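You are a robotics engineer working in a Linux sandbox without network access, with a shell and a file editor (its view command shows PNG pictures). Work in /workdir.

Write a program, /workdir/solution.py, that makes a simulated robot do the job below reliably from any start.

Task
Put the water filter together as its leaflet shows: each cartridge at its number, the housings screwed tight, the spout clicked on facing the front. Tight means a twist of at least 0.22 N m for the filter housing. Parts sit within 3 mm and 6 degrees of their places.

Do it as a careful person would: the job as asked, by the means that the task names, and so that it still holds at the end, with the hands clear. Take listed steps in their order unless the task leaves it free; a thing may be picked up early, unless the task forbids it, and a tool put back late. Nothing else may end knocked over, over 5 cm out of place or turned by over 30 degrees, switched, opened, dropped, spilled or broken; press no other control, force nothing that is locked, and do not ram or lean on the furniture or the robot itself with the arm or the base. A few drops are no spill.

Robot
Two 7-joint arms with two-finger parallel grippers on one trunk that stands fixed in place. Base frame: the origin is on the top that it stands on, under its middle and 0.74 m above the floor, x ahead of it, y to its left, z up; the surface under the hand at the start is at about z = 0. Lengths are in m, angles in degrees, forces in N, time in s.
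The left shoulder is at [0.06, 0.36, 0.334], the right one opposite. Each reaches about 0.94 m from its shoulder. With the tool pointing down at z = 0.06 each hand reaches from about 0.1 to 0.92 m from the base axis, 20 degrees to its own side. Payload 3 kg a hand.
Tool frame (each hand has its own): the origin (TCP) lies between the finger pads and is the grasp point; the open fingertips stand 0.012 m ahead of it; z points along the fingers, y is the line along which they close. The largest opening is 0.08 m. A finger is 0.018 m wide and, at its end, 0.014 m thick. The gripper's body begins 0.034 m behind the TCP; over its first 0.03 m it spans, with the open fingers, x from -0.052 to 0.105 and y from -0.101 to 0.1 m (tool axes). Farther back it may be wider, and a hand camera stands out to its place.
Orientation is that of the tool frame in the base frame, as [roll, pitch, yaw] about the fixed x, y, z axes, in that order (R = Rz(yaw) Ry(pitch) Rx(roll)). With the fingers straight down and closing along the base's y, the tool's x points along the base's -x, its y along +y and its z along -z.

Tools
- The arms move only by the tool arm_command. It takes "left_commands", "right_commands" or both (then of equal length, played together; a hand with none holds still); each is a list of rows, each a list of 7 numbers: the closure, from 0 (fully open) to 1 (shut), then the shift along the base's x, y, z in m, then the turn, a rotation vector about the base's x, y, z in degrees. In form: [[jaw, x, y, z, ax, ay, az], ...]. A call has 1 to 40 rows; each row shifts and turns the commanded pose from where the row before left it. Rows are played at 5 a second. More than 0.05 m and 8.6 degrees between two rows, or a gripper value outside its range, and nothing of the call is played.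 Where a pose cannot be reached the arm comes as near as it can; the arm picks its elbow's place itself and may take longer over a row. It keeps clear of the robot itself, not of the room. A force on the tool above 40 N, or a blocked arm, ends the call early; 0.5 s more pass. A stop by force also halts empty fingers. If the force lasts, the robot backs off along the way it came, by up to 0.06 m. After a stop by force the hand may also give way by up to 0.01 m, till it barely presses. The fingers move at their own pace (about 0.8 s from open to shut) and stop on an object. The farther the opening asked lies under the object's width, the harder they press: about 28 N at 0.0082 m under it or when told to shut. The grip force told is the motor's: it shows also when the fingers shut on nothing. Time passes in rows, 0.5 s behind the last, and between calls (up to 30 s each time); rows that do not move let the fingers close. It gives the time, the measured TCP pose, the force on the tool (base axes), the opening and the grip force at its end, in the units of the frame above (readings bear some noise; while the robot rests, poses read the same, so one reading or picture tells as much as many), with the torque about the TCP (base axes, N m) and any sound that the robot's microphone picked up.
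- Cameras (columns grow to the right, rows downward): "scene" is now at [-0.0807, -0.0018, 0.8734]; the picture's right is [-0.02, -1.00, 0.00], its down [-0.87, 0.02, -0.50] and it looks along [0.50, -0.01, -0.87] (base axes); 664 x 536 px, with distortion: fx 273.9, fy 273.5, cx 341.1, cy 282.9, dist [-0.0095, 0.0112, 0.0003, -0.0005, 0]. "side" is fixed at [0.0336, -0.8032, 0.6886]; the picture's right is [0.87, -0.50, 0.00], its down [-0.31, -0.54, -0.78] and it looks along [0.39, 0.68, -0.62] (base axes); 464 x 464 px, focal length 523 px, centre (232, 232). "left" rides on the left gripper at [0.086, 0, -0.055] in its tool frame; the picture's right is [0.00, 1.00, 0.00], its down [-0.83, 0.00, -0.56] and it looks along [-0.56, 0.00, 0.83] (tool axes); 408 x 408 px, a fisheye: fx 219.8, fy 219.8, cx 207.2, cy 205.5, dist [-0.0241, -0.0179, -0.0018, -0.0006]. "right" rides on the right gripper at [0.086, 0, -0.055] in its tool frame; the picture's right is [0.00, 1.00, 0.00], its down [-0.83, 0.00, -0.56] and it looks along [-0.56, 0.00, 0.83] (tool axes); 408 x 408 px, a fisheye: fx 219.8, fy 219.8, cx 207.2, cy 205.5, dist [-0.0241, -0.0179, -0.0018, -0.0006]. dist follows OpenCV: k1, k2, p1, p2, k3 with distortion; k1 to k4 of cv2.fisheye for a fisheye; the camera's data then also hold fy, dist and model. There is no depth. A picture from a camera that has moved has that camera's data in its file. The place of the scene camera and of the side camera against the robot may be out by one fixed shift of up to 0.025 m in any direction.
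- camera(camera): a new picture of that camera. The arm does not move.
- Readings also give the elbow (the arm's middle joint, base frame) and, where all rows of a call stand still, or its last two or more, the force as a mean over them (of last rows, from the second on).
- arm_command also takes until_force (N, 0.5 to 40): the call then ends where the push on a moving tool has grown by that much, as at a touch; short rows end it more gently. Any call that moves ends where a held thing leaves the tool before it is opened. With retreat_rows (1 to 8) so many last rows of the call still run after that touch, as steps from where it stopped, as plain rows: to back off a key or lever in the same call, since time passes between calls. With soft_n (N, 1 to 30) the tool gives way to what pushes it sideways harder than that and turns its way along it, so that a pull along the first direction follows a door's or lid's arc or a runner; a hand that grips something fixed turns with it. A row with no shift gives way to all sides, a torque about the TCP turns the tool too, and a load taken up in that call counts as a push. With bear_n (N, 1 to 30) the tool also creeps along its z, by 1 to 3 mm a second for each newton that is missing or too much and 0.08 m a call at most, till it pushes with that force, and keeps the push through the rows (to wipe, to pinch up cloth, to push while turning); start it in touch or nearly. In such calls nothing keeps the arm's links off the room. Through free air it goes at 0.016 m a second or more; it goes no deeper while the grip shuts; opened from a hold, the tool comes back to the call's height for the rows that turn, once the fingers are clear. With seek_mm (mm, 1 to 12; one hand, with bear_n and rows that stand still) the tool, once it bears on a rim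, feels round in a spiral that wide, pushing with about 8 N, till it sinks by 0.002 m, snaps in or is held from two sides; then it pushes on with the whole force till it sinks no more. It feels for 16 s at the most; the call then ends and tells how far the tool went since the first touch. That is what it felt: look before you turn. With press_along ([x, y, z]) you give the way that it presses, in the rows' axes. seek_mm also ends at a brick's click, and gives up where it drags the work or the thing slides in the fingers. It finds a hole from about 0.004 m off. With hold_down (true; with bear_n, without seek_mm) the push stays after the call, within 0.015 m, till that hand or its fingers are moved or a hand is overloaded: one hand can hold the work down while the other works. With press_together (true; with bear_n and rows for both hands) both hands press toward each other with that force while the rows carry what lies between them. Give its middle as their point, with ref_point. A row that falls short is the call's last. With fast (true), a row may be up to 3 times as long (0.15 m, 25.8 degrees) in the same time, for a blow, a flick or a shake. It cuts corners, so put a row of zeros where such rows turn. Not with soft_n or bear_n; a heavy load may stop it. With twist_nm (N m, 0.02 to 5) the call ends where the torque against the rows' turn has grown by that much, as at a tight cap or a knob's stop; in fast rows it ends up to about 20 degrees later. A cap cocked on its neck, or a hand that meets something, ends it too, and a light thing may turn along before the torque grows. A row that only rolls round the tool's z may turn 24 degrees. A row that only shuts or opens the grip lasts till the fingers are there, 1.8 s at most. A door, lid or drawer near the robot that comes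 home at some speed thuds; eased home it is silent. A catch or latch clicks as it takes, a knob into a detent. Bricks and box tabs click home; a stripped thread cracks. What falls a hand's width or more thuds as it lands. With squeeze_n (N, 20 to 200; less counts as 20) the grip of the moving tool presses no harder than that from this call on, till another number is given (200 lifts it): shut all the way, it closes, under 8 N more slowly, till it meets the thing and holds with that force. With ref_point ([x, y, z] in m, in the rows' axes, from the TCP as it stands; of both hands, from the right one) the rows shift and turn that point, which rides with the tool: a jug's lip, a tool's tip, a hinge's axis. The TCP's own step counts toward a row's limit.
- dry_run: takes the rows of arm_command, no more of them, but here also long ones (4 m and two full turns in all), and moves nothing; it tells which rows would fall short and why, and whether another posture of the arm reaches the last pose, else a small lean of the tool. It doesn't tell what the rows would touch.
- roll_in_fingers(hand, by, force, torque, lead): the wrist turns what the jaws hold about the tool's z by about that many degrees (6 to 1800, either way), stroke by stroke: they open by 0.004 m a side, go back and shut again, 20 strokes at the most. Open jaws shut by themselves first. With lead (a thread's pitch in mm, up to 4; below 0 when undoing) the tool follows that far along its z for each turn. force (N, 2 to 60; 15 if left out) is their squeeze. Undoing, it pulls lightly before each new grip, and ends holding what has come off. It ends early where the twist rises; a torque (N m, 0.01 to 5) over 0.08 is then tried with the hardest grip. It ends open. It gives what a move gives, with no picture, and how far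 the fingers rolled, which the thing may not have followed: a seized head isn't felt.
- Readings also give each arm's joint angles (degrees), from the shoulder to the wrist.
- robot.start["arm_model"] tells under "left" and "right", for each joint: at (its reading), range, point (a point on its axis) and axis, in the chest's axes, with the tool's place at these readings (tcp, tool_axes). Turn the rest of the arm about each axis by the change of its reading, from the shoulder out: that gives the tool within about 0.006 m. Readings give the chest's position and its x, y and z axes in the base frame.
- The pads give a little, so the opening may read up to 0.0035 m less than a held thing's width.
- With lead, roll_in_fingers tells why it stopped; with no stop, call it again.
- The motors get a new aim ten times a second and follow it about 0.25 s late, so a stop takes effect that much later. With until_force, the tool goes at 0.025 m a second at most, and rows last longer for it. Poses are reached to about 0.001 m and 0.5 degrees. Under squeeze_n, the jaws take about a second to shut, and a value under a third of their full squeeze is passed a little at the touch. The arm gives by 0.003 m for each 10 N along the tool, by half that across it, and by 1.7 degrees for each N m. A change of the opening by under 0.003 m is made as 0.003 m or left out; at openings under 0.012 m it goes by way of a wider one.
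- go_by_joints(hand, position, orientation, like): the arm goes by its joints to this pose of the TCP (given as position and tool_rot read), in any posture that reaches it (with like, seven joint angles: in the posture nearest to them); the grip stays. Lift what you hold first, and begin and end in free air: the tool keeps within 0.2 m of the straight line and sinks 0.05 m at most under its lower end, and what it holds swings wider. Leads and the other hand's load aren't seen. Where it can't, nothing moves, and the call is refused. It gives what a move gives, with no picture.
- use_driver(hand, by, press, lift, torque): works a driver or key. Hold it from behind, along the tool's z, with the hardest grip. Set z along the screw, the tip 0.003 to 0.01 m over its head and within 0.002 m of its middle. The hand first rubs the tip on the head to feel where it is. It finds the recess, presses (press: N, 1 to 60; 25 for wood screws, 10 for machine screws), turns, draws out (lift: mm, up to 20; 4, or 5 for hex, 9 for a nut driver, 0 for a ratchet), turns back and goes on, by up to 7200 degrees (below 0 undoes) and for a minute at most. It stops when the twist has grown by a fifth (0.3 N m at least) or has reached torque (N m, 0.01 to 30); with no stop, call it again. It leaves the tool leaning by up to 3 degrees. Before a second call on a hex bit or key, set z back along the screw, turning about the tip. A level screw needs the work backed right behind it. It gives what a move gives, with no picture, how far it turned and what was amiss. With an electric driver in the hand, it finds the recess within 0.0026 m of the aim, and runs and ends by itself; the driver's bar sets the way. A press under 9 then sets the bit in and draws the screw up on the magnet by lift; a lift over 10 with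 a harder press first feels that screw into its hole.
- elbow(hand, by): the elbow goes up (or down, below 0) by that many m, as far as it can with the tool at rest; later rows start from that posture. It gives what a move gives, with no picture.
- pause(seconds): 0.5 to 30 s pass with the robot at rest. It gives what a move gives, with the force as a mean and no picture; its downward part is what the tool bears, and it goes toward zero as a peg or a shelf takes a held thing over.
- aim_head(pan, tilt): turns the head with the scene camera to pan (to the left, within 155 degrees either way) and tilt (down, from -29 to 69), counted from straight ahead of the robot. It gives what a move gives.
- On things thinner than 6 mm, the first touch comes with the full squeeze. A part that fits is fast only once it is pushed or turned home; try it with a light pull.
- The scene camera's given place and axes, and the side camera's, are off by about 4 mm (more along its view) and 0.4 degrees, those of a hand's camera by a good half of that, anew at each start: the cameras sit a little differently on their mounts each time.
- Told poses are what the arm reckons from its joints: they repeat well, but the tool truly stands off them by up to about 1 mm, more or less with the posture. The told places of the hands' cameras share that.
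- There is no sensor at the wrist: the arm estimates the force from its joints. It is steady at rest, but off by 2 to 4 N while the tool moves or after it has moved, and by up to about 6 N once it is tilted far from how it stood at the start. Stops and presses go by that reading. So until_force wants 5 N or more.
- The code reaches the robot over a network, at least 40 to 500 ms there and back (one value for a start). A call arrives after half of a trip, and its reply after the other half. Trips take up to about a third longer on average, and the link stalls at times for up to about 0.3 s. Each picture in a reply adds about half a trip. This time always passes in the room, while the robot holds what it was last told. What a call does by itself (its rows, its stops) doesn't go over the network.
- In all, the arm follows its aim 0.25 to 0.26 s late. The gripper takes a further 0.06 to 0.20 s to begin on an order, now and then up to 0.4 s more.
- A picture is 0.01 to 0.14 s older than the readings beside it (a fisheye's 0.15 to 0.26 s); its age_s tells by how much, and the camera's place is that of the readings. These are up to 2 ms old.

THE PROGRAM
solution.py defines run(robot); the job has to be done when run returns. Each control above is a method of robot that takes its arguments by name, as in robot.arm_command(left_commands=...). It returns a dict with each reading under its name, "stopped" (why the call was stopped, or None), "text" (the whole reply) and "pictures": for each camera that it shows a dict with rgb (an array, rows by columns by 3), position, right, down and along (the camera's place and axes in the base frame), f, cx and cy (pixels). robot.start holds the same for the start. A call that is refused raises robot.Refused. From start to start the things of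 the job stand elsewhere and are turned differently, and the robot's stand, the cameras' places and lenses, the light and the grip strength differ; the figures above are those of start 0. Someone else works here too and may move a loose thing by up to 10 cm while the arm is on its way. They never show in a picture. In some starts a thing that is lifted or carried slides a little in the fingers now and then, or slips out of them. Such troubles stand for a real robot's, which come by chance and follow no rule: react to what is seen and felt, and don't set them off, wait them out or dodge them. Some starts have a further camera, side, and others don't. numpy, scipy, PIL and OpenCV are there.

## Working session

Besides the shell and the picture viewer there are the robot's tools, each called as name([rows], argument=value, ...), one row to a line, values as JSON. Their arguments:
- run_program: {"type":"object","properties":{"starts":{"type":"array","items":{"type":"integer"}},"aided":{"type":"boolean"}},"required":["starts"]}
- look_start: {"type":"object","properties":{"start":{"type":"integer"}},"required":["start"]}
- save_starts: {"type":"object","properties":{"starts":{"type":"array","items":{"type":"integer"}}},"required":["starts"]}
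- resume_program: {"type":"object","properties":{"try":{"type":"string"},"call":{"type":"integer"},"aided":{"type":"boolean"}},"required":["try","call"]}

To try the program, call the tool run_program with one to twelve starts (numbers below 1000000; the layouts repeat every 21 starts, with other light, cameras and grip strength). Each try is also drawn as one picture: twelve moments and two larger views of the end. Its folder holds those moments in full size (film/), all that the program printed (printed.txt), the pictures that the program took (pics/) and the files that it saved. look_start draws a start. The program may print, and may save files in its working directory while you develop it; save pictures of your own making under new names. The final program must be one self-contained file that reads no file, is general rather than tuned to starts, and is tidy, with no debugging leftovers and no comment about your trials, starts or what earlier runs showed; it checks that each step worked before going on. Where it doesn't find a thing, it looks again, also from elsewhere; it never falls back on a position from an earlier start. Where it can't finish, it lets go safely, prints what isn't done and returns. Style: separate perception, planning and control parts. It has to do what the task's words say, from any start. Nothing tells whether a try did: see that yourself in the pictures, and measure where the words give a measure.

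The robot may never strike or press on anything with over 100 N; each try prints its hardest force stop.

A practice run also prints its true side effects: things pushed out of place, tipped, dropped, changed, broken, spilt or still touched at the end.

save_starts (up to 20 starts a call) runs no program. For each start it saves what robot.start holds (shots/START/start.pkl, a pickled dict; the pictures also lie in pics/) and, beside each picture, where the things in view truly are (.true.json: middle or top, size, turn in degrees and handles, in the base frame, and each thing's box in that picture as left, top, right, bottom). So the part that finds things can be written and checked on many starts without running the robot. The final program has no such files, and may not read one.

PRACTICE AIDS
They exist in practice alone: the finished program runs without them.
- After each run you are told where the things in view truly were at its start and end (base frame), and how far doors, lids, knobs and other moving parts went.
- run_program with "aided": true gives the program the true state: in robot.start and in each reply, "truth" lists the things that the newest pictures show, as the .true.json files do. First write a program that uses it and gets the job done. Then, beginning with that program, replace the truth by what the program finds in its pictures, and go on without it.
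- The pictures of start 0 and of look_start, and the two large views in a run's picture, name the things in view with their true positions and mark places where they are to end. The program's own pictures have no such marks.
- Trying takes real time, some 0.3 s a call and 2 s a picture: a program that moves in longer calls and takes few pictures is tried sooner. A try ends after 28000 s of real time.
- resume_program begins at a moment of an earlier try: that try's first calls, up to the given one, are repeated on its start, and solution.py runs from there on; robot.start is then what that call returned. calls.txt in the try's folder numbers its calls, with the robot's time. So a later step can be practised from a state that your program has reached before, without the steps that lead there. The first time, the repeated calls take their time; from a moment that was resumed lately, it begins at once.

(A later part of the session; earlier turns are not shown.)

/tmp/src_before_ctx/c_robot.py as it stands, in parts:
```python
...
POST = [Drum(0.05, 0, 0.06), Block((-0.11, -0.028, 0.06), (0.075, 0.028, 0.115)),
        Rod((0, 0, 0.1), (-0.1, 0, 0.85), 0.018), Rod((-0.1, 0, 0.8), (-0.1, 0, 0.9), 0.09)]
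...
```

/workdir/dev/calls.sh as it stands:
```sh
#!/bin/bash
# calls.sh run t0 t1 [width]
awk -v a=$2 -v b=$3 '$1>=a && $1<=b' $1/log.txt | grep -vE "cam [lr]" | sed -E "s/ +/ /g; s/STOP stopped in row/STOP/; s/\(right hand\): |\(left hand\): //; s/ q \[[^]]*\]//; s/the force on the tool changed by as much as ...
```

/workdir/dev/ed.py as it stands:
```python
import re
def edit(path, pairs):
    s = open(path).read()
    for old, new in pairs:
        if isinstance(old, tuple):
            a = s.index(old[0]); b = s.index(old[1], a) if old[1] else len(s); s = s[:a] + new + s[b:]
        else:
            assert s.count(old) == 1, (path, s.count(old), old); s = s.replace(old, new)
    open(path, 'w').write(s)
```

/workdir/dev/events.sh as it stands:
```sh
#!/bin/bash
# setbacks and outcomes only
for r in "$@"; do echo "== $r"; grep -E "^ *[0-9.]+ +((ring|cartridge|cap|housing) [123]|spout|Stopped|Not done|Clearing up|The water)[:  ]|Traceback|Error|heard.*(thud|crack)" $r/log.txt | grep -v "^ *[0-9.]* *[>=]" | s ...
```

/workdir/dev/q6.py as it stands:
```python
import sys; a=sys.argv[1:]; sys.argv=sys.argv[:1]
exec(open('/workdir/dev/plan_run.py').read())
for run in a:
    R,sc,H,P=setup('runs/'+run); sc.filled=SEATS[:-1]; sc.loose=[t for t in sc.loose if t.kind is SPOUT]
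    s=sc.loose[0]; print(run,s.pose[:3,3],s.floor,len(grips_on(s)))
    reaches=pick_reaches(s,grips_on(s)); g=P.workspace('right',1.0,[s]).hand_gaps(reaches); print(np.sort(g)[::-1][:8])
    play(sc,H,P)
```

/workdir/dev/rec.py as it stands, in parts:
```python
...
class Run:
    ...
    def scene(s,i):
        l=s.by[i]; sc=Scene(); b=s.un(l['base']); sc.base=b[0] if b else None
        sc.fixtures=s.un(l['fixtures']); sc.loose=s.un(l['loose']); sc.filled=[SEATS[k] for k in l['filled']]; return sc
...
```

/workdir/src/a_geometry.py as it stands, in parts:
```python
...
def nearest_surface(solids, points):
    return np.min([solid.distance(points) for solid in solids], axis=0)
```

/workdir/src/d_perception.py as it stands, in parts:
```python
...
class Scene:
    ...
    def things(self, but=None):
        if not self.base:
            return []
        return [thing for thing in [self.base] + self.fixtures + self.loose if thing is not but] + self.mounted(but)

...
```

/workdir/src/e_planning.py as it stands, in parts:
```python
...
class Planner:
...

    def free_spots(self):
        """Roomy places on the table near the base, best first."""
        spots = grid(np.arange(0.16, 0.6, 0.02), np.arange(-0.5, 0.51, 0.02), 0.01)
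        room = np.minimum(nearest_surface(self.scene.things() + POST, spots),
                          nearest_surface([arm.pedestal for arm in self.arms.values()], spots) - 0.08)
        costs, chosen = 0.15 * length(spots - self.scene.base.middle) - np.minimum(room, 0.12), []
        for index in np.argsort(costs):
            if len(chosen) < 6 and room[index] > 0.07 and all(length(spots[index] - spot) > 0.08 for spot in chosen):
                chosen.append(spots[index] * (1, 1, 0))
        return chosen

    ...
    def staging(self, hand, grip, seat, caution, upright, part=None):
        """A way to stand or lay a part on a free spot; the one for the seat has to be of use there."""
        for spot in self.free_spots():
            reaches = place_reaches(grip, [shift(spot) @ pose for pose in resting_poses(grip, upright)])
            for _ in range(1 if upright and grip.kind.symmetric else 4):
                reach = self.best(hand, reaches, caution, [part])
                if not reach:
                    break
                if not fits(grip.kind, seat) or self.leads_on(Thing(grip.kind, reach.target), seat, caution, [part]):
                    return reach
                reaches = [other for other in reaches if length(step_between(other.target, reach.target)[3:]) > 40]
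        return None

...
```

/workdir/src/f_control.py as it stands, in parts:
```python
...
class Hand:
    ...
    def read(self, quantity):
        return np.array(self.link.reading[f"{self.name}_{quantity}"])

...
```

```bash
cd /workdir && export OPENBLAS_NUM_THREADS=1 && cat > /tmp/ed1.py <<'E'
exec(open('/workdir/dev/ed.py').read())
edit('src/e_planning.py', [
("def free_spots(self):", "def free_spots(self, part):"),
("Roomy places on the table near the base, best first.", "Roomy places for a part on the table near the base, best first."),
("nearest_surface(self.scene.things() + POST, spots)", "nearest_surface(self.scene.things(but=part) + POST, spots)"),
("in self.free_spots():", "in self.free_spots(part):"),
])
E
python /tmp/ed1.py && timeout 500 python dev/q6.py 026_start2 2>&1 | cut -c1-220; cat dev/replay.py; ./build.sh dev/wrap.py
```

```text
026_start2 [ 0.437 -0.069  0.015] -0.0007133151102729478 26
[ 0.009  0.009  0.007  0.007  0.006  0.006 -0.005 -0.005]
   spout 5.8s spout LYING <r [437. -35.  20.] tilt 10 yaw 88 c268>1 -> <r [ 323. -282.   20.] tilt 10 yaw -60 c226>1 RELAID
        spout LYING <r [ 323. -285.   19.] tilt -28 yaw 120 c289>1 -> <r [ 323. -286.   37.] tilt 66 yaw -60 c195>1 STAGED
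        spout <r [ 323. -281.   51.] tilt 40 yaw -15 c314>1 -> <r [ 272. -135.   89.] tilt 40 yaw -45 c96>1
import sys,pickle,os
rec=pickle.load(open(sys.argv[1]+'/record.pkl','rb'))
exec(open('/workdir/solution.py').read())
class Fake:
    class Refused(Exception): pass
    start=rec[0][2]; i=0
    def __getattr__(s,name):
        def call(**k):
            Fake.i+=1; n,kk,rep=rec[Fake.i]; assert n==name,(n,name)
            if isinstance(rep,str): raise s.Refused(rep)
            return rep
        return call
os.chdir('/tmp'); run(Fake())
2141 solution.py
```

run_program(starts=[0,2,5,7,8,10], aided=true)

```text
start 0: the program ran to its end; ended at 998 s after 560 calls; force stops 0; side effects: none; picture: runs/037_start0/film.png
truly, at the start (base frame, m): sealing ring middle [0.368, 0.168, 0.021], turned -93.0 degrees; sediment cartridge middle [0.362, 0.303, 0.048], turned -61.0 degrees; end cap middle [0.375, -0.506, 0.007], turned 13.0 degrees; sealing ring middle [0.44, 0.164, 0.021], turned -93.0 degrees; carbon cartridge middle [0.291, 0.143, 0.048], turned -48.0 degrees; end cap middle [0.478, -0.432, 0.007], turned 24.0 degrees; sealing ring middle [0.512, 0.159, 0.021], turned -93.0 degrees; block cartridge middle [0.492, 0.348, 0.048], turned 77.0 degrees; end cap middle [0.236, -0.396, 0.007], turned -145.0 degrees; filter housing middle [0.242, -0.228, 0.052], turned -92.0 degrees; filter housing middle [0.409, -0.342, 0.026], turned -133.0 degrees; filter housing middle [0.53, -0.291, 0.052], turned -93.0 degrees; filter spout middle [0.506, -0.053, 0.031], turned -126.0 degrees; filter leaflet middle [0.695, -0.046, 0.133], turned -92.0 degrees; seal rest middle [0.44, 0.164, 0.009], turned -93.0 degrees; water filter base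 middle [0.37, -0.093, 0.03], turned -90.0 degrees
truly, at the end (base frame, m): sealing ring middle [0.369, -0.169, 0.04], turned -95.0 degrees; sediment cartridge middle [0.369, 0.011, 0.086], turned -107.0 degrees; end cap middle [0.369, -0.078, 0.132], turned 62.0 degrees; sealing ring middle [0.37, -0.078, 0.04], turned -126.0 degrees; carbon cartridge middle [0.369, -0.078, 0.086], turned -68.0 degrees; end cap middle [0.369, 0.011, 0.132], turned 123.0 degrees; sealing ring middle [0.369, 0.012, 0.04], turned -125.0 degrees; block cartridge middle [0.369, -0.169, 0.086], turned -5.0 degrees; end cap middle [0.369, -0.169, 0.132], turned -113.0 degrees; filter housing middle [0.369, -0.078, 0.095], turned -99.0 degrees; filter housing middle [0.369, -0.168, 0.095], turned 43.0 degrees; filter housing middle [0.369, 0.012, 0.095], turned -54.0 degrees; filter spout middle [0.344, -0.232, 0.069], turned -92.0 degrees; seal rest middle [0.44, 0.164, 0.009], turned -93.0 degrees

start 2: the program ran to its end; ended at 1363 s after 751 calls; force stops 3, the hardest at 72 N; side effects: none; picture: runs/037_start2/film.png
truly, at the start (base frame, m): sealing ring middle [0.186, 0.259, 0.021], turned -101.0 degrees; sediment cartridge middle [0.474, 0.326, 0.048], turned 49.0 degrees; end cap middle [0.154, -0.118, 0.007], turned 43.0 degrees; sealing ring middle [0.256, 0.245, 0.021], turned -101.0 degrees; carbon cartridge middle [0.253, 0.353, 0.048], turned 166.0 degrees; end cap middle [0.083, -0.119, 0.007], turned 63.0 degrees; sealing ring middle [0.327, 0.231, 0.021], turned -101.0 degrees; block cartridge middle [0.41, 0.416, 0.048], turned 170.0 degrees; end cap middle [0.263, -0.36, 0.007], turned 52.0 degrees; filter housing middle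 [0.241, -0.272, 0.052], turned -58.0 degrees; filter housing middle [0.341, -0.215, 0.026], turned 109.0 degrees; filter housing middle [0.439, -0.156, 0.052], turned -75.0 degrees; filter spout middle [0.409, -0.036, 0.01], turned 145.0 degrees; filter leaflet middle [0.6, 0.004, 0.133], turned -90.0 degrees; seal rest middle [0.256, 0.245, 0.009], turned -101.0 degrees
truly, at the end (base frame, m): sealing ring middle [0.264, -0.065, 0.041], turned -67.0 degrees; sediment cartridge middle [0.268, 0.114, 0.086], turned 17.0 degrees; end cap middle [0.267, 0.114, 0.132], turned -1.0 degrees; sealing ring middle [0.266, 0.024, 0.04], turned 151.0 degrees; carbon cartridge middle [0.266, 0.024, 0.086], turned 136.0 degrees; end cap middle [0.264, -0.066, 0.132], turned 60.0 degrees; sealing ring middle [0.267, 0.114, 0.04], turned -52.0 degrees; block cartridge middle [0.264, -0.066, 0.086], turned 91.0 degrees; end cap middle [0.266, 0.024, 0.132], turned 97.0 degrees; filter housing middle [0.266, 0.024, 0.095], turned -67.0 degrees; filter housing middle [0.264, -0.066, 0.095], turned -52.0 degrees; filter housing middle [0.267, 0.114, 0.095], turned -37.0 degrees; filter spout middle [0.239, -0.134, 0.069], turned -80.0 degrees; seal rest middle [0.255, 0.245, 0.009], turned -101.0 degrees

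start 5: the program ran to its end; ended at 1230 s after 656 calls; force stops 0; side effects: none; picture: runs/037_start5/film.png
truly, at the start (base frame, m): sealing ring middle [0.327, 0.199, 0.021], turned -91.0 degrees; sediment cartridge middle [0.413, 0.285, 0.048], turned -106.0 degrees; end cap middle [0.241, -0.348, 0.007], turned 11.0 degrees; sealing ring middle [0.399, 0.198, 0.021], turned -91.0 degrees; carbon cartridge middle [0.236, 0.307, 0.048], turned 165.0 degrees; end cap middle [0.187, -0.227, 0.007], turned 93.0 degrees; sealing ring middle [0.471, 0.197, 0.021], turned -91.0 degrees; block cartridge middle [0.332, 0.479, 0.048], turned 36.0 degrees; end cap middle [0.218, -0.506, 0.007], turned 27.0 degrees; filter housing middle [0.299, -0.277, 0.052], turned -105.0 degrees; filter housing middle [0.387, -0.263, 0.052], turned -87.0 degrees; filter housing middle [0.518, -0.205, 0.026], turned 15.0 degrees; filter spout middle [0.485, -0.11, 0.031], turned -143.0 degrees; filter leaflet middle [0.641, 0.067, 0.133], turned -91.0 degrees; seal rest middle [0.399, 0.198, 0.009], turned -91.0 degrees
truly, at the end (base frame, m): sealing ring middle [0.318, -0.117, 0.04], turned -99.0 degrees; sediment cartridge middle [0.319, 0.063, 0.086], turned -151.0 degrees; end cap middle [0.319, -0.027, 0.132], turned 73.0 degrees; sealing ring middle [0.318, -0.026, 0.04], turned -63.0 degrees; carbon cartridge middle [0.319, -0.027, 0.086], turned 179.0 degrees; sealing ring middle [0.32, 0.063, 0.041], turned -119.0 degrees; block cartridge middle [0.318, -0.117, 0.086], turned -101.0 degrees; end cap middle [0.319, 0.063, 0.132], turned 87.0 degrees; filter housing middle [0.319, -0.026, 0.095], turned -175.0 degrees; filter housing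 middle [0.319, 0.064, 0.095], turned -46.0 degrees; filter housing middle [0.318, -0.116, 0.095], turned -150.0 degrees; filter spout middle [0.294, -0.181, 0.069], turned -89.0 degrees; seal rest middle [0.399, 0.198, 0.009], turned -91.0 degrees

start 7: the program ran to its end; ended at 1094 s after 639 calls; force stops 1, the hardest at 78 N; side effects: none; picture: runs/037_start7/film.png
truly, at the start (base frame, m): sealing ring middle [0.275, 0.283, 0.021], turned -82.0 degrees; sediment cartridge middle [0.395, 0.422, 0.048], turned -88.0 degrees; end cap middle [0.107, -0.231, 0.007], turned -65.0 degrees; sealing ring middle [0.346, 0.293, 0.021], turned -82.0 degrees; carbon cartridge middle [0.185, 0.289, 0.048], turned -98.0 degrees; end cap middle [0.541, -0.142, 0.007], turned -134.0 degrees; sealing ring middle [0.417, 0.303, 0.021], turned -82.0 degrees; block cartridge middle [0.214, 0.582, 0.048], turned -137.0 degrees; end cap middle [0.193, -0.401, 0.007], turned 121.0 degrees; filter housing middle [0.218, -0.206, 0.026], turned 134.0 degrees; filter housing middle [0.345, -0.167, 0.052], turned -84.0 degrees; filter housing middle [0.459, -0.16, 0.052], turned -94.0 degrees; filter spout middle [0.427, 0.091, 0.031], turned -167.0 degrees; filter leaflet middle [0.592, 0.185, 0.133], turned -91.0 degrees; water filter base middle [0.27, 0.057, 0.03], turned -90.0 degrees; seal rest middle [0.346, 0.293, 0.009], turned -82.0 degrees
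truly, at the end (base frame, m): sealing ring middle [0.269, -0.018, 0.04], turned -46.0 degrees; sediment cartridge middle [0.269, 0.162, 0.086], turned -178.0 degrees; end cap middle [0.269, -0.017, 0.132], turned -79.0 degrees; sealing ring middle [0.27, 0.073, 0.041], turned -97.0 degrees; carbon cartridge middle [0.268, 0.072, 0.086], turned -111.0 degrees; end cap middle [0.27, 0.163, 0.132], turned -128.0 degrees; sealing ring middle [0.268, 0.162, 0.041], turned -64.0 degrees; block cartridge middle [0.269, -0.017, 0.086], turned 165.0 degrees; end cap middle [0.268, 0.072, 0.132], turned 69.0 degrees; filter housing middle [0.269, -0.017, 0.095], turned -6.0 degrees; filter housing middle [0.269, 0.073, 0.095], turned -62.0 degrees; filter housing middle [0.269, 0.163, 0.095], turned -33.0 degrees; filter spout middle [0.244, -0.081, 0.069], turned -90.0 degrees; filter leaflet middle [0.592, 0.185, 0.133], turned -91.0 degrees; seal rest middle [0.346, 0.293, 0.009], turned -82.0 degrees

start 8: the program ran to its end; ended at 1008 s after 582 calls; force stops 0; side effects: none; picture: runs/037_start8/film.png
truly, at the start (base frame, m): sealing ring middle [0.295, 0.202, 0.021], turned -96.0 degrees; sediment cartridge middle [0.295, 0.3, 0.048], turned -93.0 degrees; end cap middle [0.131, -0.156, 0.007], turned -155.0 degrees; sealing ring middle [0.366, 0.194, 0.021], turned -96.0 degrees; carbon cartridge middle [0.178, 0.238, 0.048], turned -86.0 degrees; end cap middle [0.335, -0.478, 0.007], turned 13.0 degrees; sealing ring middle [0.438, 0.186, 0.021], turned -96.0 degrees; block cartridge middle [0.32, 0.466, 0.048], turned -117.0 degrees; end cap middle [0.241, -0.408, 0.007], turned -20.0 degrees; filter housing middle [0.234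, -0.308, 0.026], turned -45.0 degrees; filter housing middle [0.336, -0.278, 0.052], turned -89.0 degrees; filter housing middle [0.454, -0.227, 0.052], turned -47.0 degrees; filter spout middle [0.409, -0.097, 0.031], turned 169.0 degrees; filter leaflet middle [0.61, 0.048, 0.133], turned -91.0 degrees; seal rest middle [0.366, 0.194, 0.009], turned -96.0 degrees; water filter base middle [0.27, -0.043, 0.03], turned -90.0 degrees
truly, at the end (base frame, m): sealing ring middle [0.271, -0.118, 0.041], turned -48.0 degrees; sediment cartridge middle [0.271, 0.061, 0.086], turned -123.0 degrees; end cap middle [0.271, -0.118, 0.132], turned -140.0 degrees; sealing ring middle [0.271, -0.028, 0.04], turned -107.0 degrees; carbon cartridge middle [0.271, -0.029, 0.086], turned -55.0 degrees; end cap middle [0.271, 0.062, 0.132], turned 89.0 degrees; sealing ring middle [0.27, 0.062, 0.04], turned -176.0 degrees; block cartridge middle [0.27, -0.118, 0.086], turned -161.0 degrees; end cap middle [0.271, -0.029, 0.132], turned 39.0 degrees; filter housing middle [0.27, -0.118, 0.095], turned 17.0 degrees; filter housing middle [0.271, -0.028, 0.095], turned -67.0 degrees; filter housing middle [0.271, 0.062, 0.095], turned 3.0 degrees; filter spout middle [0.246, -0.182, 0.069], turned -90.0 degrees; seal rest middle [0.366, 0.194, 0.009], turned -96.0 degrees

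start 10: the program ran to its end; ended at 1255 s after 719 calls; force stops 0; side effects: none; picture: runs/037_start10/film.png
truly, at the start (base frame, m): sealing ring middle [0.313, 0.279, 0.021], turned -89.0 degrees; sediment cartridge middle [0.337, 0.412, 0.048], turned -169.0 degrees; end cap middle [0.382, -0.35, 0.007], turned -81.0 degrees; sealing ring middle [0.385, 0.28, 0.021], turned -89.0 degrees; carbon cartridge middle [0.216, 0.278, 0.048], turned 29.0 degrees; end cap middle [0.18, -0.111, 0.007], turned 151.0 degrees; sealing ring middle [0.457, 0.281, 0.021], turned -89.0 degrees; block cartridge middle [0.343, 0.533, 0.048], turned 118.0 degrees; end cap middle [0.547, -0.281, 0.007], turned 50.0 degrees; filter housing middle [0.273, -0.164, 0.052], turned -81.0 degrees; filter housing middle [0.383, -0.195, 0.026], turned -112.0 degrees; filter housing middle [0.468, -0.06, 0.052], turned -59.0 degrees; filter spout middle [0.451, 0.044, 0.031], turned -147.0 degrees; filter leaflet middle [0.655, 0.107, 0.133], turned -93.0 degrees; seal rest middle [0.385, 0.28, 0.009], turned -89.0 degrees; water filter base middle [0.32, 0.057, 0.03], turned -90.0 degrees
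truly, at the end (base frame, m): sealing ring middle [0.318, -0.018, 0.04], turned -46.0 degrees; sediment cartridge middle [0.319, 0.162, 0.086], turned 162.0 degrees; end cap middle [0.319, 0.072, 0.132], turned -20.0 degrees; sealing ring middle [0.318, 0.072, 0.04], turned -94.0 degrees; carbon cartridge middle [0.319, 0.071, 0.086], turned 46.0 degrees; sealing ring middle [0.319, 0.161, 0.04], turned -129.0 degrees; block cartridge middle [0.318, -0.018, 0.086], turned 44.0 degrees; end cap middle [0.319, 0.162, 0.132], turned 111.0 degrees; filter housing middle [0.318, 0.072, 0.095], turned -59.0 degrees; filter housing middle [0.318, -0.018, 0.095], turned -171.0 degrees; filter housing middle [0.318, 0.162, 0.095], turned -37.0 degrees; filter spout middle [0.294, -0.079, 0.069], turned -98.0 degrees; seal rest middle [0.384, 0.28, 0.009], turned -89.0 degrees
```

```bash
cd /workdir; dev/events.sh runs/037_*; for r in runs/037_*; do echo $r; grep -E "STOP.*(force on the tool (is|was|rose|exceed)|above|blocked)" $r/log.txt | grep -v "as much as was asked" | sed -E "s/ +/ /g" | cut -c1-330; done
```

```text
== runs/037_start0
 998.0 The water filter is put together.
== runs/037_start10
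 816.2 housing 3: the housing has moved
 833.3 housing 3: go_by_joints was refused: it found no way there; nothing moved
1091.5 spout: the spout does not face the front
1100.4 spout: the spout does not face the front
1109.2 spout: the spout does not face the front
1140.2 spout: the spout does not face the front
1149.2 spout: the spout does not face the front
1158.8 spout: the spout does not face the front
1189.7 spout: the spout does not face the front
1205.0 spout: the spout does not face the front
1218.9 spout: the spout does not face the front
1251.8 spout: the spout does not face the front
1251.8 Stopped: spout could not be fitted
1255.2 Not done: spout
== runs/037_start2
 423.6 cap 1: the cap has moved
 918.7 housing 3: the base is not where it was
1202.0 spout: the spout does not face the front
1211.9 spout: the spout does not face the front
1222.2 spout: the spout does not face the front
1259.4 spout: the spout does not face the front
1269.2 spout: the spout does not face the front
1280.4 spout: the spout does not face the front
1309.4 spout: the spout does not face the front
1319.2 spout: the spout does not face the front
1329.0 spout: the spout does not face the front
1358.0 spout: the spout does not face the front
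1358.0 Stopped: spout could not be fitted
1362.5 Not done: spout
== runs/037_start5
 863.4 housing 3: the left arm cannot make its reach
 884.0 housing 3: the housing has moved
 940.0 housing 3: the left arm cannot make its reach
1230.2 The water filter is put together.
== runs/037_start7
 518.6 cap 3: go_by_joints was refused: it found no way there; nothing moved
 889.7 housing 3: the housing has moved
1093.5 The water filter is put together.
== runs/037_start8
 764.3 housing 3: the right hand was stopped: the held thing left the tool
1007.8 The water filter is put together.
runs/037_start0
runs/037_start10
runs/037_start2
runs/037_start5
runs/037_start7
runs/037_start8
```

View /workdir/runs/037_start2/film.png

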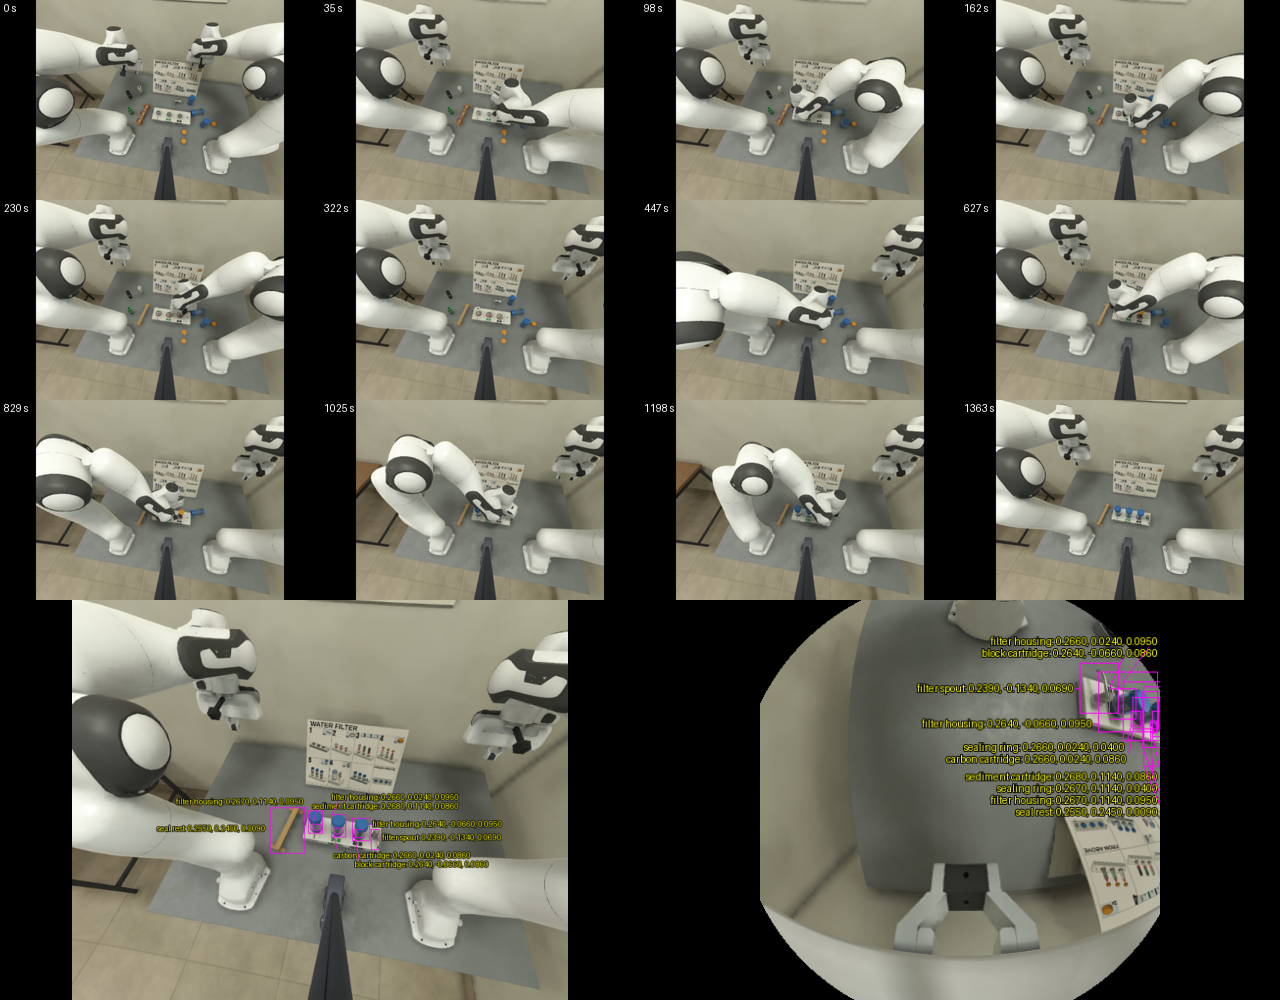

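```bash
cd /workdir && dev/calls.sh runs/037_start2 1135 1203 200; echo; dev/calls.sh runs/037_start10 1040 1092 200
```

```text
1139.9 . #619 go_ r -> [339.4 -315.1 175.5] [133.2 -3.5 -148.9] F [2.3 4. -5.] Mz 0.16 gap 20.5 44.2 
1142.7 . #620 go_ r -> [324.1 -284.3 204.9] [179.8 -66.7 128.9] F [1.8 5.5 -6.1] Mz 0.4 gap 20.5 43.7 
1142.7 = check_load in tool [-1.9 0.1 8.1] [52.6 -0.1] spout at [299. -291.5 199.9] lean 0.2 yaw 30.6 | err [-0. 0.5 -0.1] tt 0 yaw 30.0 (0.2s)
1146.9 . #623 arm r 14 x [-0.1 -1. -158.4 -0.1 0.1 -0.6] -> [323.3 -286.4 46.6] [-178.9 -66.6 126.7] F [2.6 4.3 -3.9] Mz 0.38 gap 20.5 43.3 
1149.0 . #624 arm r 7 x [0. 0. -14. 0] {until_force: 6} -> [324.2 -285.8 36.4] [-178.9 -66.6 126.7] F [2.1 5.3 -1.9] Mz 0.39 gap 20.5 44.2 STOP 7 force
1150.2 . #625 arm r 1 x [0] -> [324.1 -285.8 36.4] [-178.9 -66.6 126.7] F [1.8 5.3 -2.3] Mz 0.39 gap 37.7 0.2 
1153.4 . #626 arm r 13 x [178.3 -229.1 125.6 0] -> [501.4 -514.4 162.1] [-178.7 -66.6 126.6] F [3.8 4.3 -4.1] Mz 0.34 gap 37.7 0.0 
1153.4 = next_pick <right [323.2 -281.5 50.8] tilt 40 yaw -15 cost 369> (1.8s)
1153.4 > pick_up <right [323.2 -281.5 50.8] tilt 40 yaw -15 cost 369>
1157.1 . #627 go_ r -> [444.6 -313.5 200.5] [-179.9 -39.7 165.] F [3.4 0.3 -3.4] Mz 0.04 gap 37.7 0.1 
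1157.1 = track spout at [298.4 -293.3 31.5] lean 0.0 yaw 29.3 | err [-0.6 -0.3 0.5] tt 0 yaw 29.0 (0.1s)
1160.9 . #630 arm r 12 x [-89.4 22.2 -109.7 0.2 0.3 -0.8] -> [354.4 -292.3 91.2] [180. -40. 164.5] F [2.5 4.1 -1.9] Mz 0.31 gap 37.7 0.0 
1160.9 = track spout at [298.8 -292.8 31.5] lean 0.0 yaw 29.3 | err [-0.2 0.2 0.5] tt 0 yaw 29.0 (0.1s)
1164.3 . #632 arm r 11 x [-31.1 10.6 -40.4 -0. -0. -0.2] {until_force: 9} -> [323.5 -281.2 50.5] [-180. -40.2 164.] F [1.9 2.3 -1.8] Mz 0.03 gap 37.7 0.2 
1165.6 . #633 arm r 1 x [0] {squeeze_n: 40} -> [323.7 -281.2 50.4] [-180. -40.1 164.] F [2. 2.1 -2.] Mz 0.02 gap 20.8 44.4 
1168.9 . #634 arm r 13 x [121.6 -32.6 150] -> [445.8 -313.6 200.6] [-180. -40.1 164.] F [2. 4. -4.] Mz -0.08 gap 20.8 44.6 
1168.9 = check_load in tool [-9.2 0. 18.1] [37.5 0.1] spout at [420.4 -324.9 180.7] lean 0.8 yaw 31.0 | err [1.4 -1.9 -1.3] tt 1 yaw 25.0 (0.1s)
1168.9 = next_place <right [268.2 -134.3 89.2] tilt 41 yaw -47 cost 106> True (0.0s)
1168.9 > insert spout <right [268.2 -134.3 89.2] tilt 41 yaw -47 cost 106>
1171.3 . #636 go_ r -> [268. -134.4 221.1] [179.6 -40.8 132.9] F [3.5 4.7 -3.9] Mz 0.3 gap 20.8 43.5 
1171.3 = check_load in tool [-12. 0.3 20.] [37.3 0.2] spout at [241.2 -128.9 198.2] lean 0.3 yaw -5.4 | err [1.2 -0.9 -4.8] tt 1 yaw -6.0 (0.2s)
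1171.3 = track_base base at [264.7 8.9 30.] lean 0.0 yaw -1.1 | err [-1.3 -0.1 0.] tt 0 yaw -1.0 (0.1s)
1174.4 . #639 arm r 8 x [-3.4 0.6 -94.6 -0.3 -0.1 4.3] -> [265.3 -133.9 126.4] [-179.9 -40.8 136.8] F [0.4 3.9 -2.7] Mz 0.04 gap 20.8 44.2 
1174.4 = check_load in tool [-10.9 0.4 19.7] [37.5 0.2] spout at [237.7 -130. 104.5] lean 0.3 yaw -1.2 | err [0.7 -0. -3.5] tt 1 yaw -2.0 (0.1s)
1174.4 = track_base base at [265.3 9. 30.] lean 0.0 yaw -1.2 | err [-0.7 0] tt 0 yaw -1.0 (0.1s)
1176.5 . #641 arm r 4 x [0.1 -0.4 -16.9 0.2 -0.1 -0.] -> [264.9 -133.6 110.1] [179.6 -40.6 137.1] F [0.9 3.2 -1.6] Mz 0.16 gap 20.8 43.8 
1177.4 . #642 arm r 1 x [0.4 -0.6 -0.5 0.1 0.2 -0.] {until_force: 12} -> [265. -134.9 109.1] [179.6 -40.6 137.] F [1.3 5.1 -2.4] Mz 0.29 gap 20.8 44.0 
1178.3 . #643 arm r 1 x [0.3 0.5 0.3 0.1 0.2 0.1] {until_force: 12} -> [265.8 -133.8 109.7] [179.7 -41.3 137.] F [0.5 3.3 -4.5] Mz 0.09 gap 20.8 43.8 
1179.2 . #644 arm r 1 x [-0.3 -0.4 -0.2 -0.3 -0.2 0.] {until_force: 12} -> [265.8 -134.7 109.6] [-179.8 -40.8 136.7] F [1.4 3.8 -3.3] Mz 0.13 gap 20.8 44.2 
1180.1 . #645 arm r 1 x [-0.3 0.3 -0.1 0.2 -0.2 -0.] {until_force: 12} -> [265. -134.3 109.3] [179.6 -40.5 137.1] F [1.2 4.4 -4.5] Mz 0.12 gap 20.8 43.8 
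1180.1 > lower spout
1182.0 . #646 arm r 8 x [0. 0. -15.8 0] {until_force: 9} -> [265.4 -134. 102.1] [179.6 -40.5 137.1] F [3.9 3.3 -2.1] Mz 0.22 gap 20.8 44.4 STOP 6 force
1183.3 . #647 arm r 7 x [0. 0. -13.6 0] {until_force: 9} -> [265.5 -134.1 102.1] [179.7 -40.8 137.1] F [2.5 3.2 -1.4] Mz 0.14 gap 20.8 43.2 STOP 3 force
1185.0 . #648 arm r 12 x [0. 0. -22.6 0] {until_force: 23} -> [265.8 -134.5 102.] [179.6 -41.1 137.3] F [3.4 3. -4.3] Mz 0.22 gap 20.8 43.9 STOP 5 force
1186.1 . #649 arm r 1 x [0] -> [265.2 -134.1 101.9] [179.6 -41.1 137.3] F [2.2 3. -2.8] Mz 0.12 gap 37.7 0.0 
1187.7 . #650 arm r 4 x [44.4 -41.9 70] -> [309.8 -176.4 172.] [179.5 -41. 137.3] F [0.9 4.2 -3.7] Mz 0.12 gap 37.7 0.0 
1187.7 > secure spout
1189.9 . #651 go_ r -> [460.1 -420.4 360.2] [179.9 -22.2 180.] F [2.6 3.7 -4.2] Mz 0.02 gap 37.7 0.1 
1192.8 . #652 go_ l -> [262.3 -130.7 160.7] [179.9 0. 75.1] F [-0.7 2.5 0.8] Mz -0.12 gap 0.0 34.2 
1194.9 . #654 arm l 6 x [0. -0.1 -29.7 0. 0.1 -0.1] {until_force: 9} -> [262.7 -130.9 131.5] [179.9 0. 75.1] F [-0.4 1.9 1.7] Mz -0.17 gap 0.0 33.7 
1198.2 . #655 arm l 12 x [0. 0. -23. 0] {until_force: 7} -> [262.8 -131.4 113.5] [179.9 0. 75.1] F [-2.1 1.1 1.2] Mz -0.17 gap 0.0 33.8 STOP 12 force
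1200.7 . #656 arm l 16 x [0. 0. -30] {until_force: 33} -> [262.3 -131.3 112.5] [179.9 0. 75.1] F [1.1 -0.3 2.] Mz -0.05 gap 0.0 33.9 STOP 9 force
1202.0 . #657 arm l 3 x [-0.1 0. 70] -> [262.9 -130.1 182.1] [179.9 0. 75.1] F [-1.4 1.4 -0.3] Mz -0.15 gap 0.0 33.8 
1202.0 = gauge -0.5 (0.2s)
1202.0 = track_base base at [264.6 9. 30.] lean 0.0 yaw -1.0 | err [-1.4 0] tt 0 yaw -1.0 (0.1s)
1202.0 = inspect off [-0.2 0.1 -1.1] spout at [237.8 -134.6 68.7] lean 1.6 yaw 9.2 | err [-1.2 -0.6 -0.3] tt 0 yaw 10.0 (0.3s)
1202.0 spout: the spout does not face the front
1202.0 > recover 
1202.0 > secure spout

1040.7 . #588 go_ r -> [318.6 -18.3 209.2] [179.9 -0.3 -15.] F [1.4 -1.9 0.7] Mz -0.09 gap 63.4 0.0 
1042.2 . #590 arm r 1 x [0] -> [318.7 -18.3 209.] [179.9 -0.3 -14.9] F [1.4 -2. 0.6] Mz -0.09 gap 0.0 31.1 
1043.9 . #591 arm r 6 x [0. 0.2 -30. 0.2 0.3 -0.1] {until_force: 9} -> [318.8 -18.2 179.] [-180. 0.2 -14.9] F [0.1 -0.4 0.7] Mz 0.13 gap 0.0 30.8 
1047.0 . #592 arm r 13 x [0. 0. -25. 0] {until_force: 7} -> [318.5 -18.1 159.2] [-180. 0.2 -14.9] F [1.5 -0.6 1.4] Mz -0.03 gap 0.0 30.6 STOP 12 force
1048.3 . #593 arm r 3 x [0.2 -0.1 70] -> [318.5 -18. 229.5] [-179.9 0.1 -14.9] F [-0.8 -0.6 0.9] Mz -0.15 gap 0.0 31.1 
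1048.3 = gauge 0.2 (0.2s)
1048.3 > complete spout
1048.3 = next_pick <right [462.6 21.6 51.5] tilt -25 yaw 78 cost 394> (1.8s)
1048.3 > pick_up <right [462.6 21.6 51.5] tilt -25 yaw 78 cost 394>
1051.3 . #594 arm r 1 x [0] -> [318.5 -18. 229.2] [-180. 0.1 -14.9] F [-0.9 -0.5 1.2] Mz -0.17 gap 38.0 0.2 
1053.1 . #595 go_ r -> [448.3 -47.2 201.4] [179.8 25.1 -101.8] F [0.8 -0.2 -0.6] Mz -0.12 gap 38.0 0.0 
1053.1 = track spout at [449.4 43.4 31.5] lean 0.0 yaw -56.2 | err [-1.6 -0.6 0.5] tt 0 yaw -57.0 (0.2s)
1056.3 . #598 arm r 11 x [10.6 49.8 -109.9 -0.1 -0.2 0.5] -> [458.9 2.6 92.] [179.9 25.1 -101.5] F [1.4 -1.1 0.7] Mz 0.0 gap 38.0 0.1 
1056.3 = track spout at [449.5 45.6 31.5] lean 0.0 yaw -56.5 | err [-1.5 1.6 0.5] tt 0 yaw -57.0 (0.2s)
1059.3 . #600 arm r 10 x [3.7 20.5 -40.5 -0.1 -0.1 -0.] {until_force: 9} -> [463.4 23.6 51.3] [-179.8 24.8 -101.1] F [0. 0.7 -0.2] Mz -0.02 gap 38.0 0.1 
1060.3 . #601 arm r 1 x [0] {squeeze_n: 40} -> [463.4 23.5 51.4] [-179.8 24.8 -101.1] F [-0.1 0.7 -0.1] Mz -0.04 gap 21.6 40.0 
1063.1 . #602 arm r 11 x [-14.2 -68.5 150] -> [449.1 -45.5 201.4] [-179.8 24.7 -101.1] F [-0.5 0.7 -1.] Mz -0.29 gap 21.6 40.4 
1063.1 = check_load in tool [4.5 0.2 20.2] [-23.3 -0.3] spout at [436. -21. 181.4] lean 0.7 yaw -55.5 | err [-4. 1. -0.6] tt 1 yaw -64.0 (0.1s)
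1063.1 = next_place <right [321.7 -86. 89.7] tilt -24 yaw 134 cost 76> True (0.0s)
1063.1 > insert spout <right [321.7 -86. 89.7] tilt -24 yaw 134 cost 76>
1065.2 . #604 go_ r -> [321.4 -85.8 222.] [-179.7 24. -45.5] F [-0.5 -1.6 -2.2] Mz -0.2 gap 21.6 39.5 
1065.2 = check_load in tool [4.5 0.3 19.8] [-23.6 -0.3] spout at [294. -83. 201.9] lean 0.4 yaw -0.2 | err [-2. -2. -0.1] tt 1 yaw -8.0 (0.2s)
1065.2 = track_base base at [317.8 56.9 30.] lean 0.0 yaw -0.2 | err [-1.2 -0.1 0.] tt 0 yaw 0.0 (0.1s)
1068.0 . #607 arm r 9 x [-1.1 0.1 -98.6 0.3 0.2 -0.] -> [320.3 -86.1 123.1] [-179.7 24.1 -45.5] F [0.2 -1. -1.1] Mz 0.04 gap 21.6 39.8 
1068.0 = check_load in tool [4.4 0.3 20.1] [-23.7 -0.3] spout at [292.7 -83.2 102.9] lean 0.3 yaw -0.1 | err [-2.3 -2.2 -0.1] tt 1 yaw -8.0 (0.2s)
1068.0 = track_base base at [316.3 57. 30.] lean 0.0 yaw -0.1 | err [-2.7 0] tt 0 yaw 0.0 (0.1s)
1069.8 . #609 arm r 4 x [-0.9 0.3 -15.5 0.3 0.2 0.1] -> [319.4 -85.5 107.5] [-179.8 24.7 -45.5] F [0.6 -1.1 -0.7] Mz 0.08 gap 21.6 40.1 
1069.8 > lower spout
1071.4 . #610 arm r 8 x [0. 0. -15.9 0] {until_force: 9} -> [320.4 -85.4 103.2] [-179.8 24.7 -45.6] F [0.5 -0.8 0.9] Mz 0.01 gap 21.6 39.7 STOP 5 force
1076.5 . #611 arm r 5 x [0] {bear_n: 12, seek_mm: 4, press_along: [0, 0, -1]} -> [319.5 -83.7 89.] [-179.5 24.9 -45.7] F [-0.1 0.1 -0.1] Mz 0.06 gap 21.6 39.9 STOP 5 it sank and bears again, or is hel
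1077.4 . #612 arm r 2 x [0. 0. -2.4 0] {until_force: 9} -> [319.5 -83.7 89.] [-179.5 24.9 -45.8] F [-1.7 -0.6 6.4] Mz 0.02 gap 21.6 39.8 
1079.0 . #613 arm r 6 x [0. 0. -11.4 0] {until_force: 23} -> [319.5 -83.7 89.] [-179.5 24.9 -45.8] F [0.2 -0.7 -0.2] Mz 0.0 gap 21.6 40.5 STOP 5 force
1080.2 . #614 arm r 1 x [0] -> [319.5 -83.7 89.] [-179.5 24.9 -45.8] F [0.1 -0.4 -0.6] Mz 0.08 gap 37.7 0.1 
1081.6 . #615 arm r 4 x [23.1 -24.8 73. 0] -> [342.8 -109. 162.4] [-179.5 24.8 -45.8] F [0.5 0.3 0.] Mz -0.2 gap 37.7 0.1 
1081.6 > secure spout
1083.3 . #616 go_ r -> [316.4 -83. 161.3] [-180. 0. -30.1] F [0.2 -1. -0.1] Mz -0.07 gap 37.7 0.1 
1084.6 . #618 arm r 1 x [0] -> [316.5 -83. 161.3] [-180. 0. -30.1] F [0.5 -0.7 -0.2] Mz -0.06 gap 0.0 31.1 
1086.6 . #619 arm r 7 x [-0.3 0.2 -30.3 -0. 0. 0.1] {until_force: 9} -> [316.3 -82.6 130.8] [-180. 0. -30.1] F [1.1 -0.5 1.5] Mz 0.09 gap 0.0 30.8 
1089.5 . #620 arm r 12 x [0. 0. -23. 0] {until_force: 7} -> [316.2 -82.6 112.5] [-179.9 0. -30.1] F [0.2 -0.9 -0.9] Mz -0.04 gap 0.0 30.7 STOP 12 force
1091.5 . #621 arm r 3 x [-0.1 -0.1 70] -> [316.6 -82.8 182.1] [-180. 0. -30.1] F [1.1 0. -0.8] Mz -0.18 gap 0.0 31.0 
1091.5 = gauge -0.5 (0.2s)
1091.5 = track_base base at [316.6 55.9 30.] lean 0.0 yaw 0.2 | err [-1.4 -1.1 0.] tt 0 yaw 0.0 (0.1s)
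1091.5 = inspect off [0.7 0.9 0.7] spout at [293.6 -79.9 70.2] lean 0.4 yaw -7.2 | err [-0.4 -0.9 1.2] tt 0 yaw -8.0 (0.3s)
1091.5 spout: the spout does not face the front
1091.5 > recover 
1091.5 > secure spout
```

```bash
cd /workdir && for r in runs/037_start2 runs/037_start7; do echo $r; grep -E "STOP" $r/log.txt | grep -vE "as much as was asked|torque|twist" | sed -E "s/ +/ /g" | cut -c1-330; grep -i "force stop" $r/*.txt | head -5; done; ls runs/037_start2
```

```text
runs/037_start2
1279.0 . #700 arm l 12 x [ 0. 0. -23. 0. 0. 0.] {'until_force': 7} -> [ 262.6 -130. 112.5] [-179.9 -0.2 29.9] F [-0.8 1.4 1.4] Mz -0.15 gap 0.0 0.0 STOP stopped in row 12 (left hand): the force on the tool passed its limit at 40 N (the readings are from after the 
1308.0 . #718 arm r 12 x [ 0. 0. -23. 0. 0. 0.] {'until_force': 7} -> [ 263.8 -130.9 113. ] [ 179.8 0.1 -149.9] F [1.8 2.3 0.3] Mz -0.07 gap 1.8 0.1 STOP stopped in row 12 (right hand): the force on the tool passed its limit at 72 N (the readings are from after th 
1317.9 . #724 arm r 12 x [ 0. 0. -23. 0. 0. 0.] {'until_force': 7} -> [ 263.5 -130.7 112.5] [-180. 0. -90.1] F [ 2.5 2.3 -0.2] Mz -0.22 gap 0.0 0.0 STOP stopped in row 12 (right hand): the force on the tool passed its limit at 48 N (the readings are from after th 
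runs/037_start7
 322.6 . #212 arm l 5 x [0. 0. 0. 0. 0. 0.] {'bear_n': 12, 'seek_mm': 4, 'press_along': [0, 0, -1]} -> [271.3 70.3 119. ] [-179.9 -48.3 136.3] F [-0.8 -1.7 0.7] Mz 0.01 gap 33.2 38.7 STOP stopped in row 5 (left hand): it sank and bears again, or is held from two sides; the commanded pose is now th {'the left tool went since the 
 372.6 . #242 arm l 5 x [0. 0. 0. 0. 0. 0.] {'bear_n': 12, 'seek_mm': 4, 'press_along': [0, 0, -1]} -> [270.2 -18. 120. ] [179.9 -26.3 150.7] F [-2.3 -0.9 1. ] Mz 0.04 gap 32.9 38.9 STOP stopped in row 5 (left hand): it sank and bears again, or is held from two sides; the commanded pose is now th {'the left tool went since the f
1024.0 . #595 arm l 1 x [0. 0. 0. 0. 0. 0.] -> [268.2 -16.5 135.7] [-179.9 0. 60.5] F [-0.6 0.2 0.9] Mz -0.03 gap 58.9 0.1 STOP stopped in row 1 (left hand): the force on the tool passed its limit at 78 N (the readings are from after the 
calls.txt
film
film.png
log.txt
pics
printed.txt
record.pkl
solution.py
```

```bash
cd /workdir && dev/calls.sh runs/037_start7 1000 1062 170; dev/calls.sh runs/037_start2 1303 1319 170
```

```text
1008.1 . #590 arm l 40 x [0. 0. -1.9 0.1 0.6 -234.] {twist_nm: 0.45} -> [268.7 -17.2 135.4] [180. 0.1 -24.3] F [-2.7 -1.9 0.3] Mz -0.11 gap 51.2 39.1 
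1009.5 . #591 arm l 1 x [0] -> [269.7 -16.9 137.4] [-180. 0.1 -23.8] F [-0.8 0.6 -0.4] Mz -0.21 gap 63.2 0.0 
1012.7 . #592 arm l 12 x [0. 0. -0.4 0.4 -0.2 234.4] -> [269.7 -16.4 137.2] [179.8 -0.2 -149.5] F [-0.1 -0.2 0.5] Mz -0.13 gap 63.2 0.1 
1014.4 . #593 arm l 1 x [0] {squeeze_n: 40} -> [269.6 -16.9 137.1] [179.9 -0.2 -149.6] F [0.3 -0.2 0.4] Mz -0.04 gap 51.7 38.2 
1023.1 . #594 arm l 40 x [0. 0. -1.9 -0.9 -0.1 -234.] {twist_nm: 0.45} -> [268.6 -17.9 136.] [180. 0.1 60.4] F [0.7 1.2 1.9] Mz -0.79 gap 51.6 39.1 STOP 27 the torque gre
1024.0 . #595 arm l 1 x [0] -> [268.2 -16.5 135.7] [-179.9 0. 60.5] F [-0.6 0.2 0.9] Mz -0.03 gap 58.9 0.1 STOP 1 the force on the tool passed its limit at 78 N (the read
1027.8 . #596 arm l 16 x [0] -> [268.6 -16.7 136.1] [-179.7 0. 60.5] F [-0.3 0.3 0.1] Mz -0.11 gap 62.6 0.0 
1030.0 . #597 arm l 8 x [0. 0. 0.9 0.7 -0.4 150.] -> [268.8 -17.4 137.1] [179.7 -0.1 -148.8] F [-0.3 -0.4 0.5] Mz 0.01 gap 62.6 0.1 
1030.8 . #598 arm l 1 x [0.6 0.6 -0.1 -0.2 -0.2 -1.] {until_force: 12} -> [268.8 -17.1 137.1] [179.7 -0.1 -150.2] F [-0.5 -0.7 0.4] Mz 0.1 gap 62.6 0.1 
1031.6 . #599 arm l 1 x [0.6 0.3 -0.1 -0.2 -0.2 0.2] {until_force: 12} -> [269.7 -15.7 136.7] [179.7 -0.2 -150.2] F [-0.8 -1.2 0.7] Mz 0.09 gap 62.6 0.0 
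1032.4 . #600 arm l 1 x [-0.1 -0.8 0.2 -0.1 -0.3 0.2] {until_force: 12} -> [269.7 -16.8 136.8] [-179.7 0.1 -150.2] F [-1. -0.5 0.5] Mz 0.12 gap 62.6 0.0 
1034.0 . #601 arm l 1 x [0] {squeeze_n: 40} -> [269.7 -16.8 136.8] [-179.8 0.2 -150.1] F [0. -2.5 0.5] Mz 0.0 gap 51.0 39.2 
1035.0 . #602 arm l 40 x [0. 0. -1.9 1.1 -0.3 -234.] {twist_nm: 0.45} -> [269.6 -16.8 136.8] [180. 0.2 -151.8] F [1.3 -1.2 3.8] Mz -0.59 gap 51.1 38.9 STOP 2 the torque g
1036.8 . #603 arm l 1 x [0] -> [269.4 -16.7 136.6] [180. 0.2 -152.] F [-0.2 -0.6 0.8] Mz 0.08 gap 63.1 0.0 
1040.0 . #604 arm l 13 x [0.2 -0. 25.4 -0.1 0.2 2.] {until_force: 10} -> [269.3 -17.2 162.7] [-179.9 0.2 -149.1] F [0.1 -0.4 -1.3] Mz -0.04 gap 63.1 0.0 
1042.5 . #605 go_ l -> [269.1 -16.6 209.1] [-180. 0. 149.9] F [-0.4 0.4 -0.1] Mz -0.04 gap 63.1 0.1 
1043.9 . #607 arm l 1 x [0] -> [269.2 -16.5 208.9] [-180. 0. 150.] F [-0.5 0.5 -0.2] Mz -0.05 gap 0.0 30.2 
1045.7 . #608 arm l 6 x [0.4 -0.2 -29.9 0. -0. -0.] {until_force: 9} -> [269.3 -16.2 179.3] [-180. 0. 150.] F [-0.7 0.6 1.4] Mz -0.08 gap 0.0 30.0 
1049.0 . #609 arm l 13 x [0. 0. -25. 0] {until_force: 7} -> [269.2 -16.3 159.1] [-180. 0. 150.] F [-0.3 0.5 1.1] Mz -0.02 gap 0.0 30.2 STOP 13 force
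1051.0 . #610 arm l 3 x [0. 0. 70] -> [270.7 -17.4 228.5] [-180. 0. 150.] F [-0.4 0. 0.4] Mz -0.04 gap 0.0 30.4 
1051.0 = gauge 0.1 (0.2s)
1051.0 > complete spout
1051.0 = next_pick <left [430. 64.7 51.5] tilt 25 yaw -122 cost 318> (1.5s)
1051.0 > pick_up <left [430. 64.7 51.5] tilt 25 yaw -122 cost 318>
1053.7 . #611 arm l 1 x [0] -> [270.3 -17.2 228.8] [-180. 0. 150.] F [-0.5 0. 0.5] Mz -0.05 gap 38.0 0.1 
1056.4 . #612 go_ l -> [393.4 5. 201.] [179.8 -25. 58.3] F [-0.4 -0.4 0.] Mz 0.02 gap 38.0 0.1 
1056.4 = track spout at [426.8 92.2 31.5] lean 0.0 yaw -79.4 | err [-0.2 1.2 0.5] tt 0 yaw -77.0 (0.2s)
1059.7 . #615 arm l 11 x [26.2 46. -109.5 0.1 0.2 -2.6] -> [419.4 51.5 90.8] [-179.9 -25.2 55.8] F [0.2 -0.1 0.1] Mz 0.01 gap 38.0 0.0 
1059.7 = track spout at [425.9 92.3 31.5] lean 0.0 yaw -76.8 | err [-1.1 1.3 0.5] tt 0 yaw -77.0 (0.2s)
1303.0 . #716 arm r 1 x [0] -> [263.7 -131.1 161.4] [180. 0. -150.] F [1.7 1.2 -0.8] Mz -0.1 gap 0.0 33.7 
1305.1 . #717 arm r 7 x [-0. 0.1 -30.4 -0. -0. -0.] {until_force: 9} -> [263.9 -131. 131.1] [180. 0. -150.] F [2.1 0.8 -1.1] Mz -0.06 gap 0.0 33.9 
1308.0 . #718 arm r 12 x [0. 0. -23. 0] {until_force: 7} -> [263.8 -130.9 113.] [179.8 0.1 -149.9] F [1.8 2.3 0.3] Mz -0.07 gap 1.8 0.1 STOP 12 the force on the tool pass
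1309.4 . #719 arm r 3 x [0. -0.3 70] -> [263.4 -131. 182.3] [179.9 0.1 -149.9] F [2.1 1.9 -2.2] Mz -0.2 gap 0.0 0.2 
1309.4 = gauge -0.0 (0.2s)
1309.4 = track_base base at [266.4 8.7 30.] lean 0.0 yaw -1.1 | err [0.4 -0.3 0.] tt 0 yaw -1.0 (0.1s)
1309.4 = inspect off [-0.3 0.7 1.2] spout at [239.2 -134.4 70.1] lean 1.3 yaw 9.4 | err [0.2 -0.4 1.1] tt 0 yaw 10.0 (0.3s)
1309.4 spout: the spout does not face the front
1309.4 > recover 
1309.4 > secure spout
1312.6 . #721 go_ r -> [264.2 -131.2 161.] [-180. 0. -90.] F [2.1 1.8 -2.1] Mz -0.12 gap 0.0 0.1 
1314.9 . #723 arm r 7 x [-0.5 0.1 -30. 0. 0. -0.] {until_force: 9} -> [262.9 -131.1 131.1] [-180. 0. -90.1] F [1.4 1.5 0.9] Mz -0.06 gap 0.0 0.0 
1317.9 . #724 arm r 12 x [0. 0. -23. 0] {until_force: 7} -> [263.5 -130.7 112.5] [-180. 0. -90.1] F [2.5 2.3 -0.2] Mz -0.22 gap 0.0 0.0 STOP 12 the force on the tool pass
```

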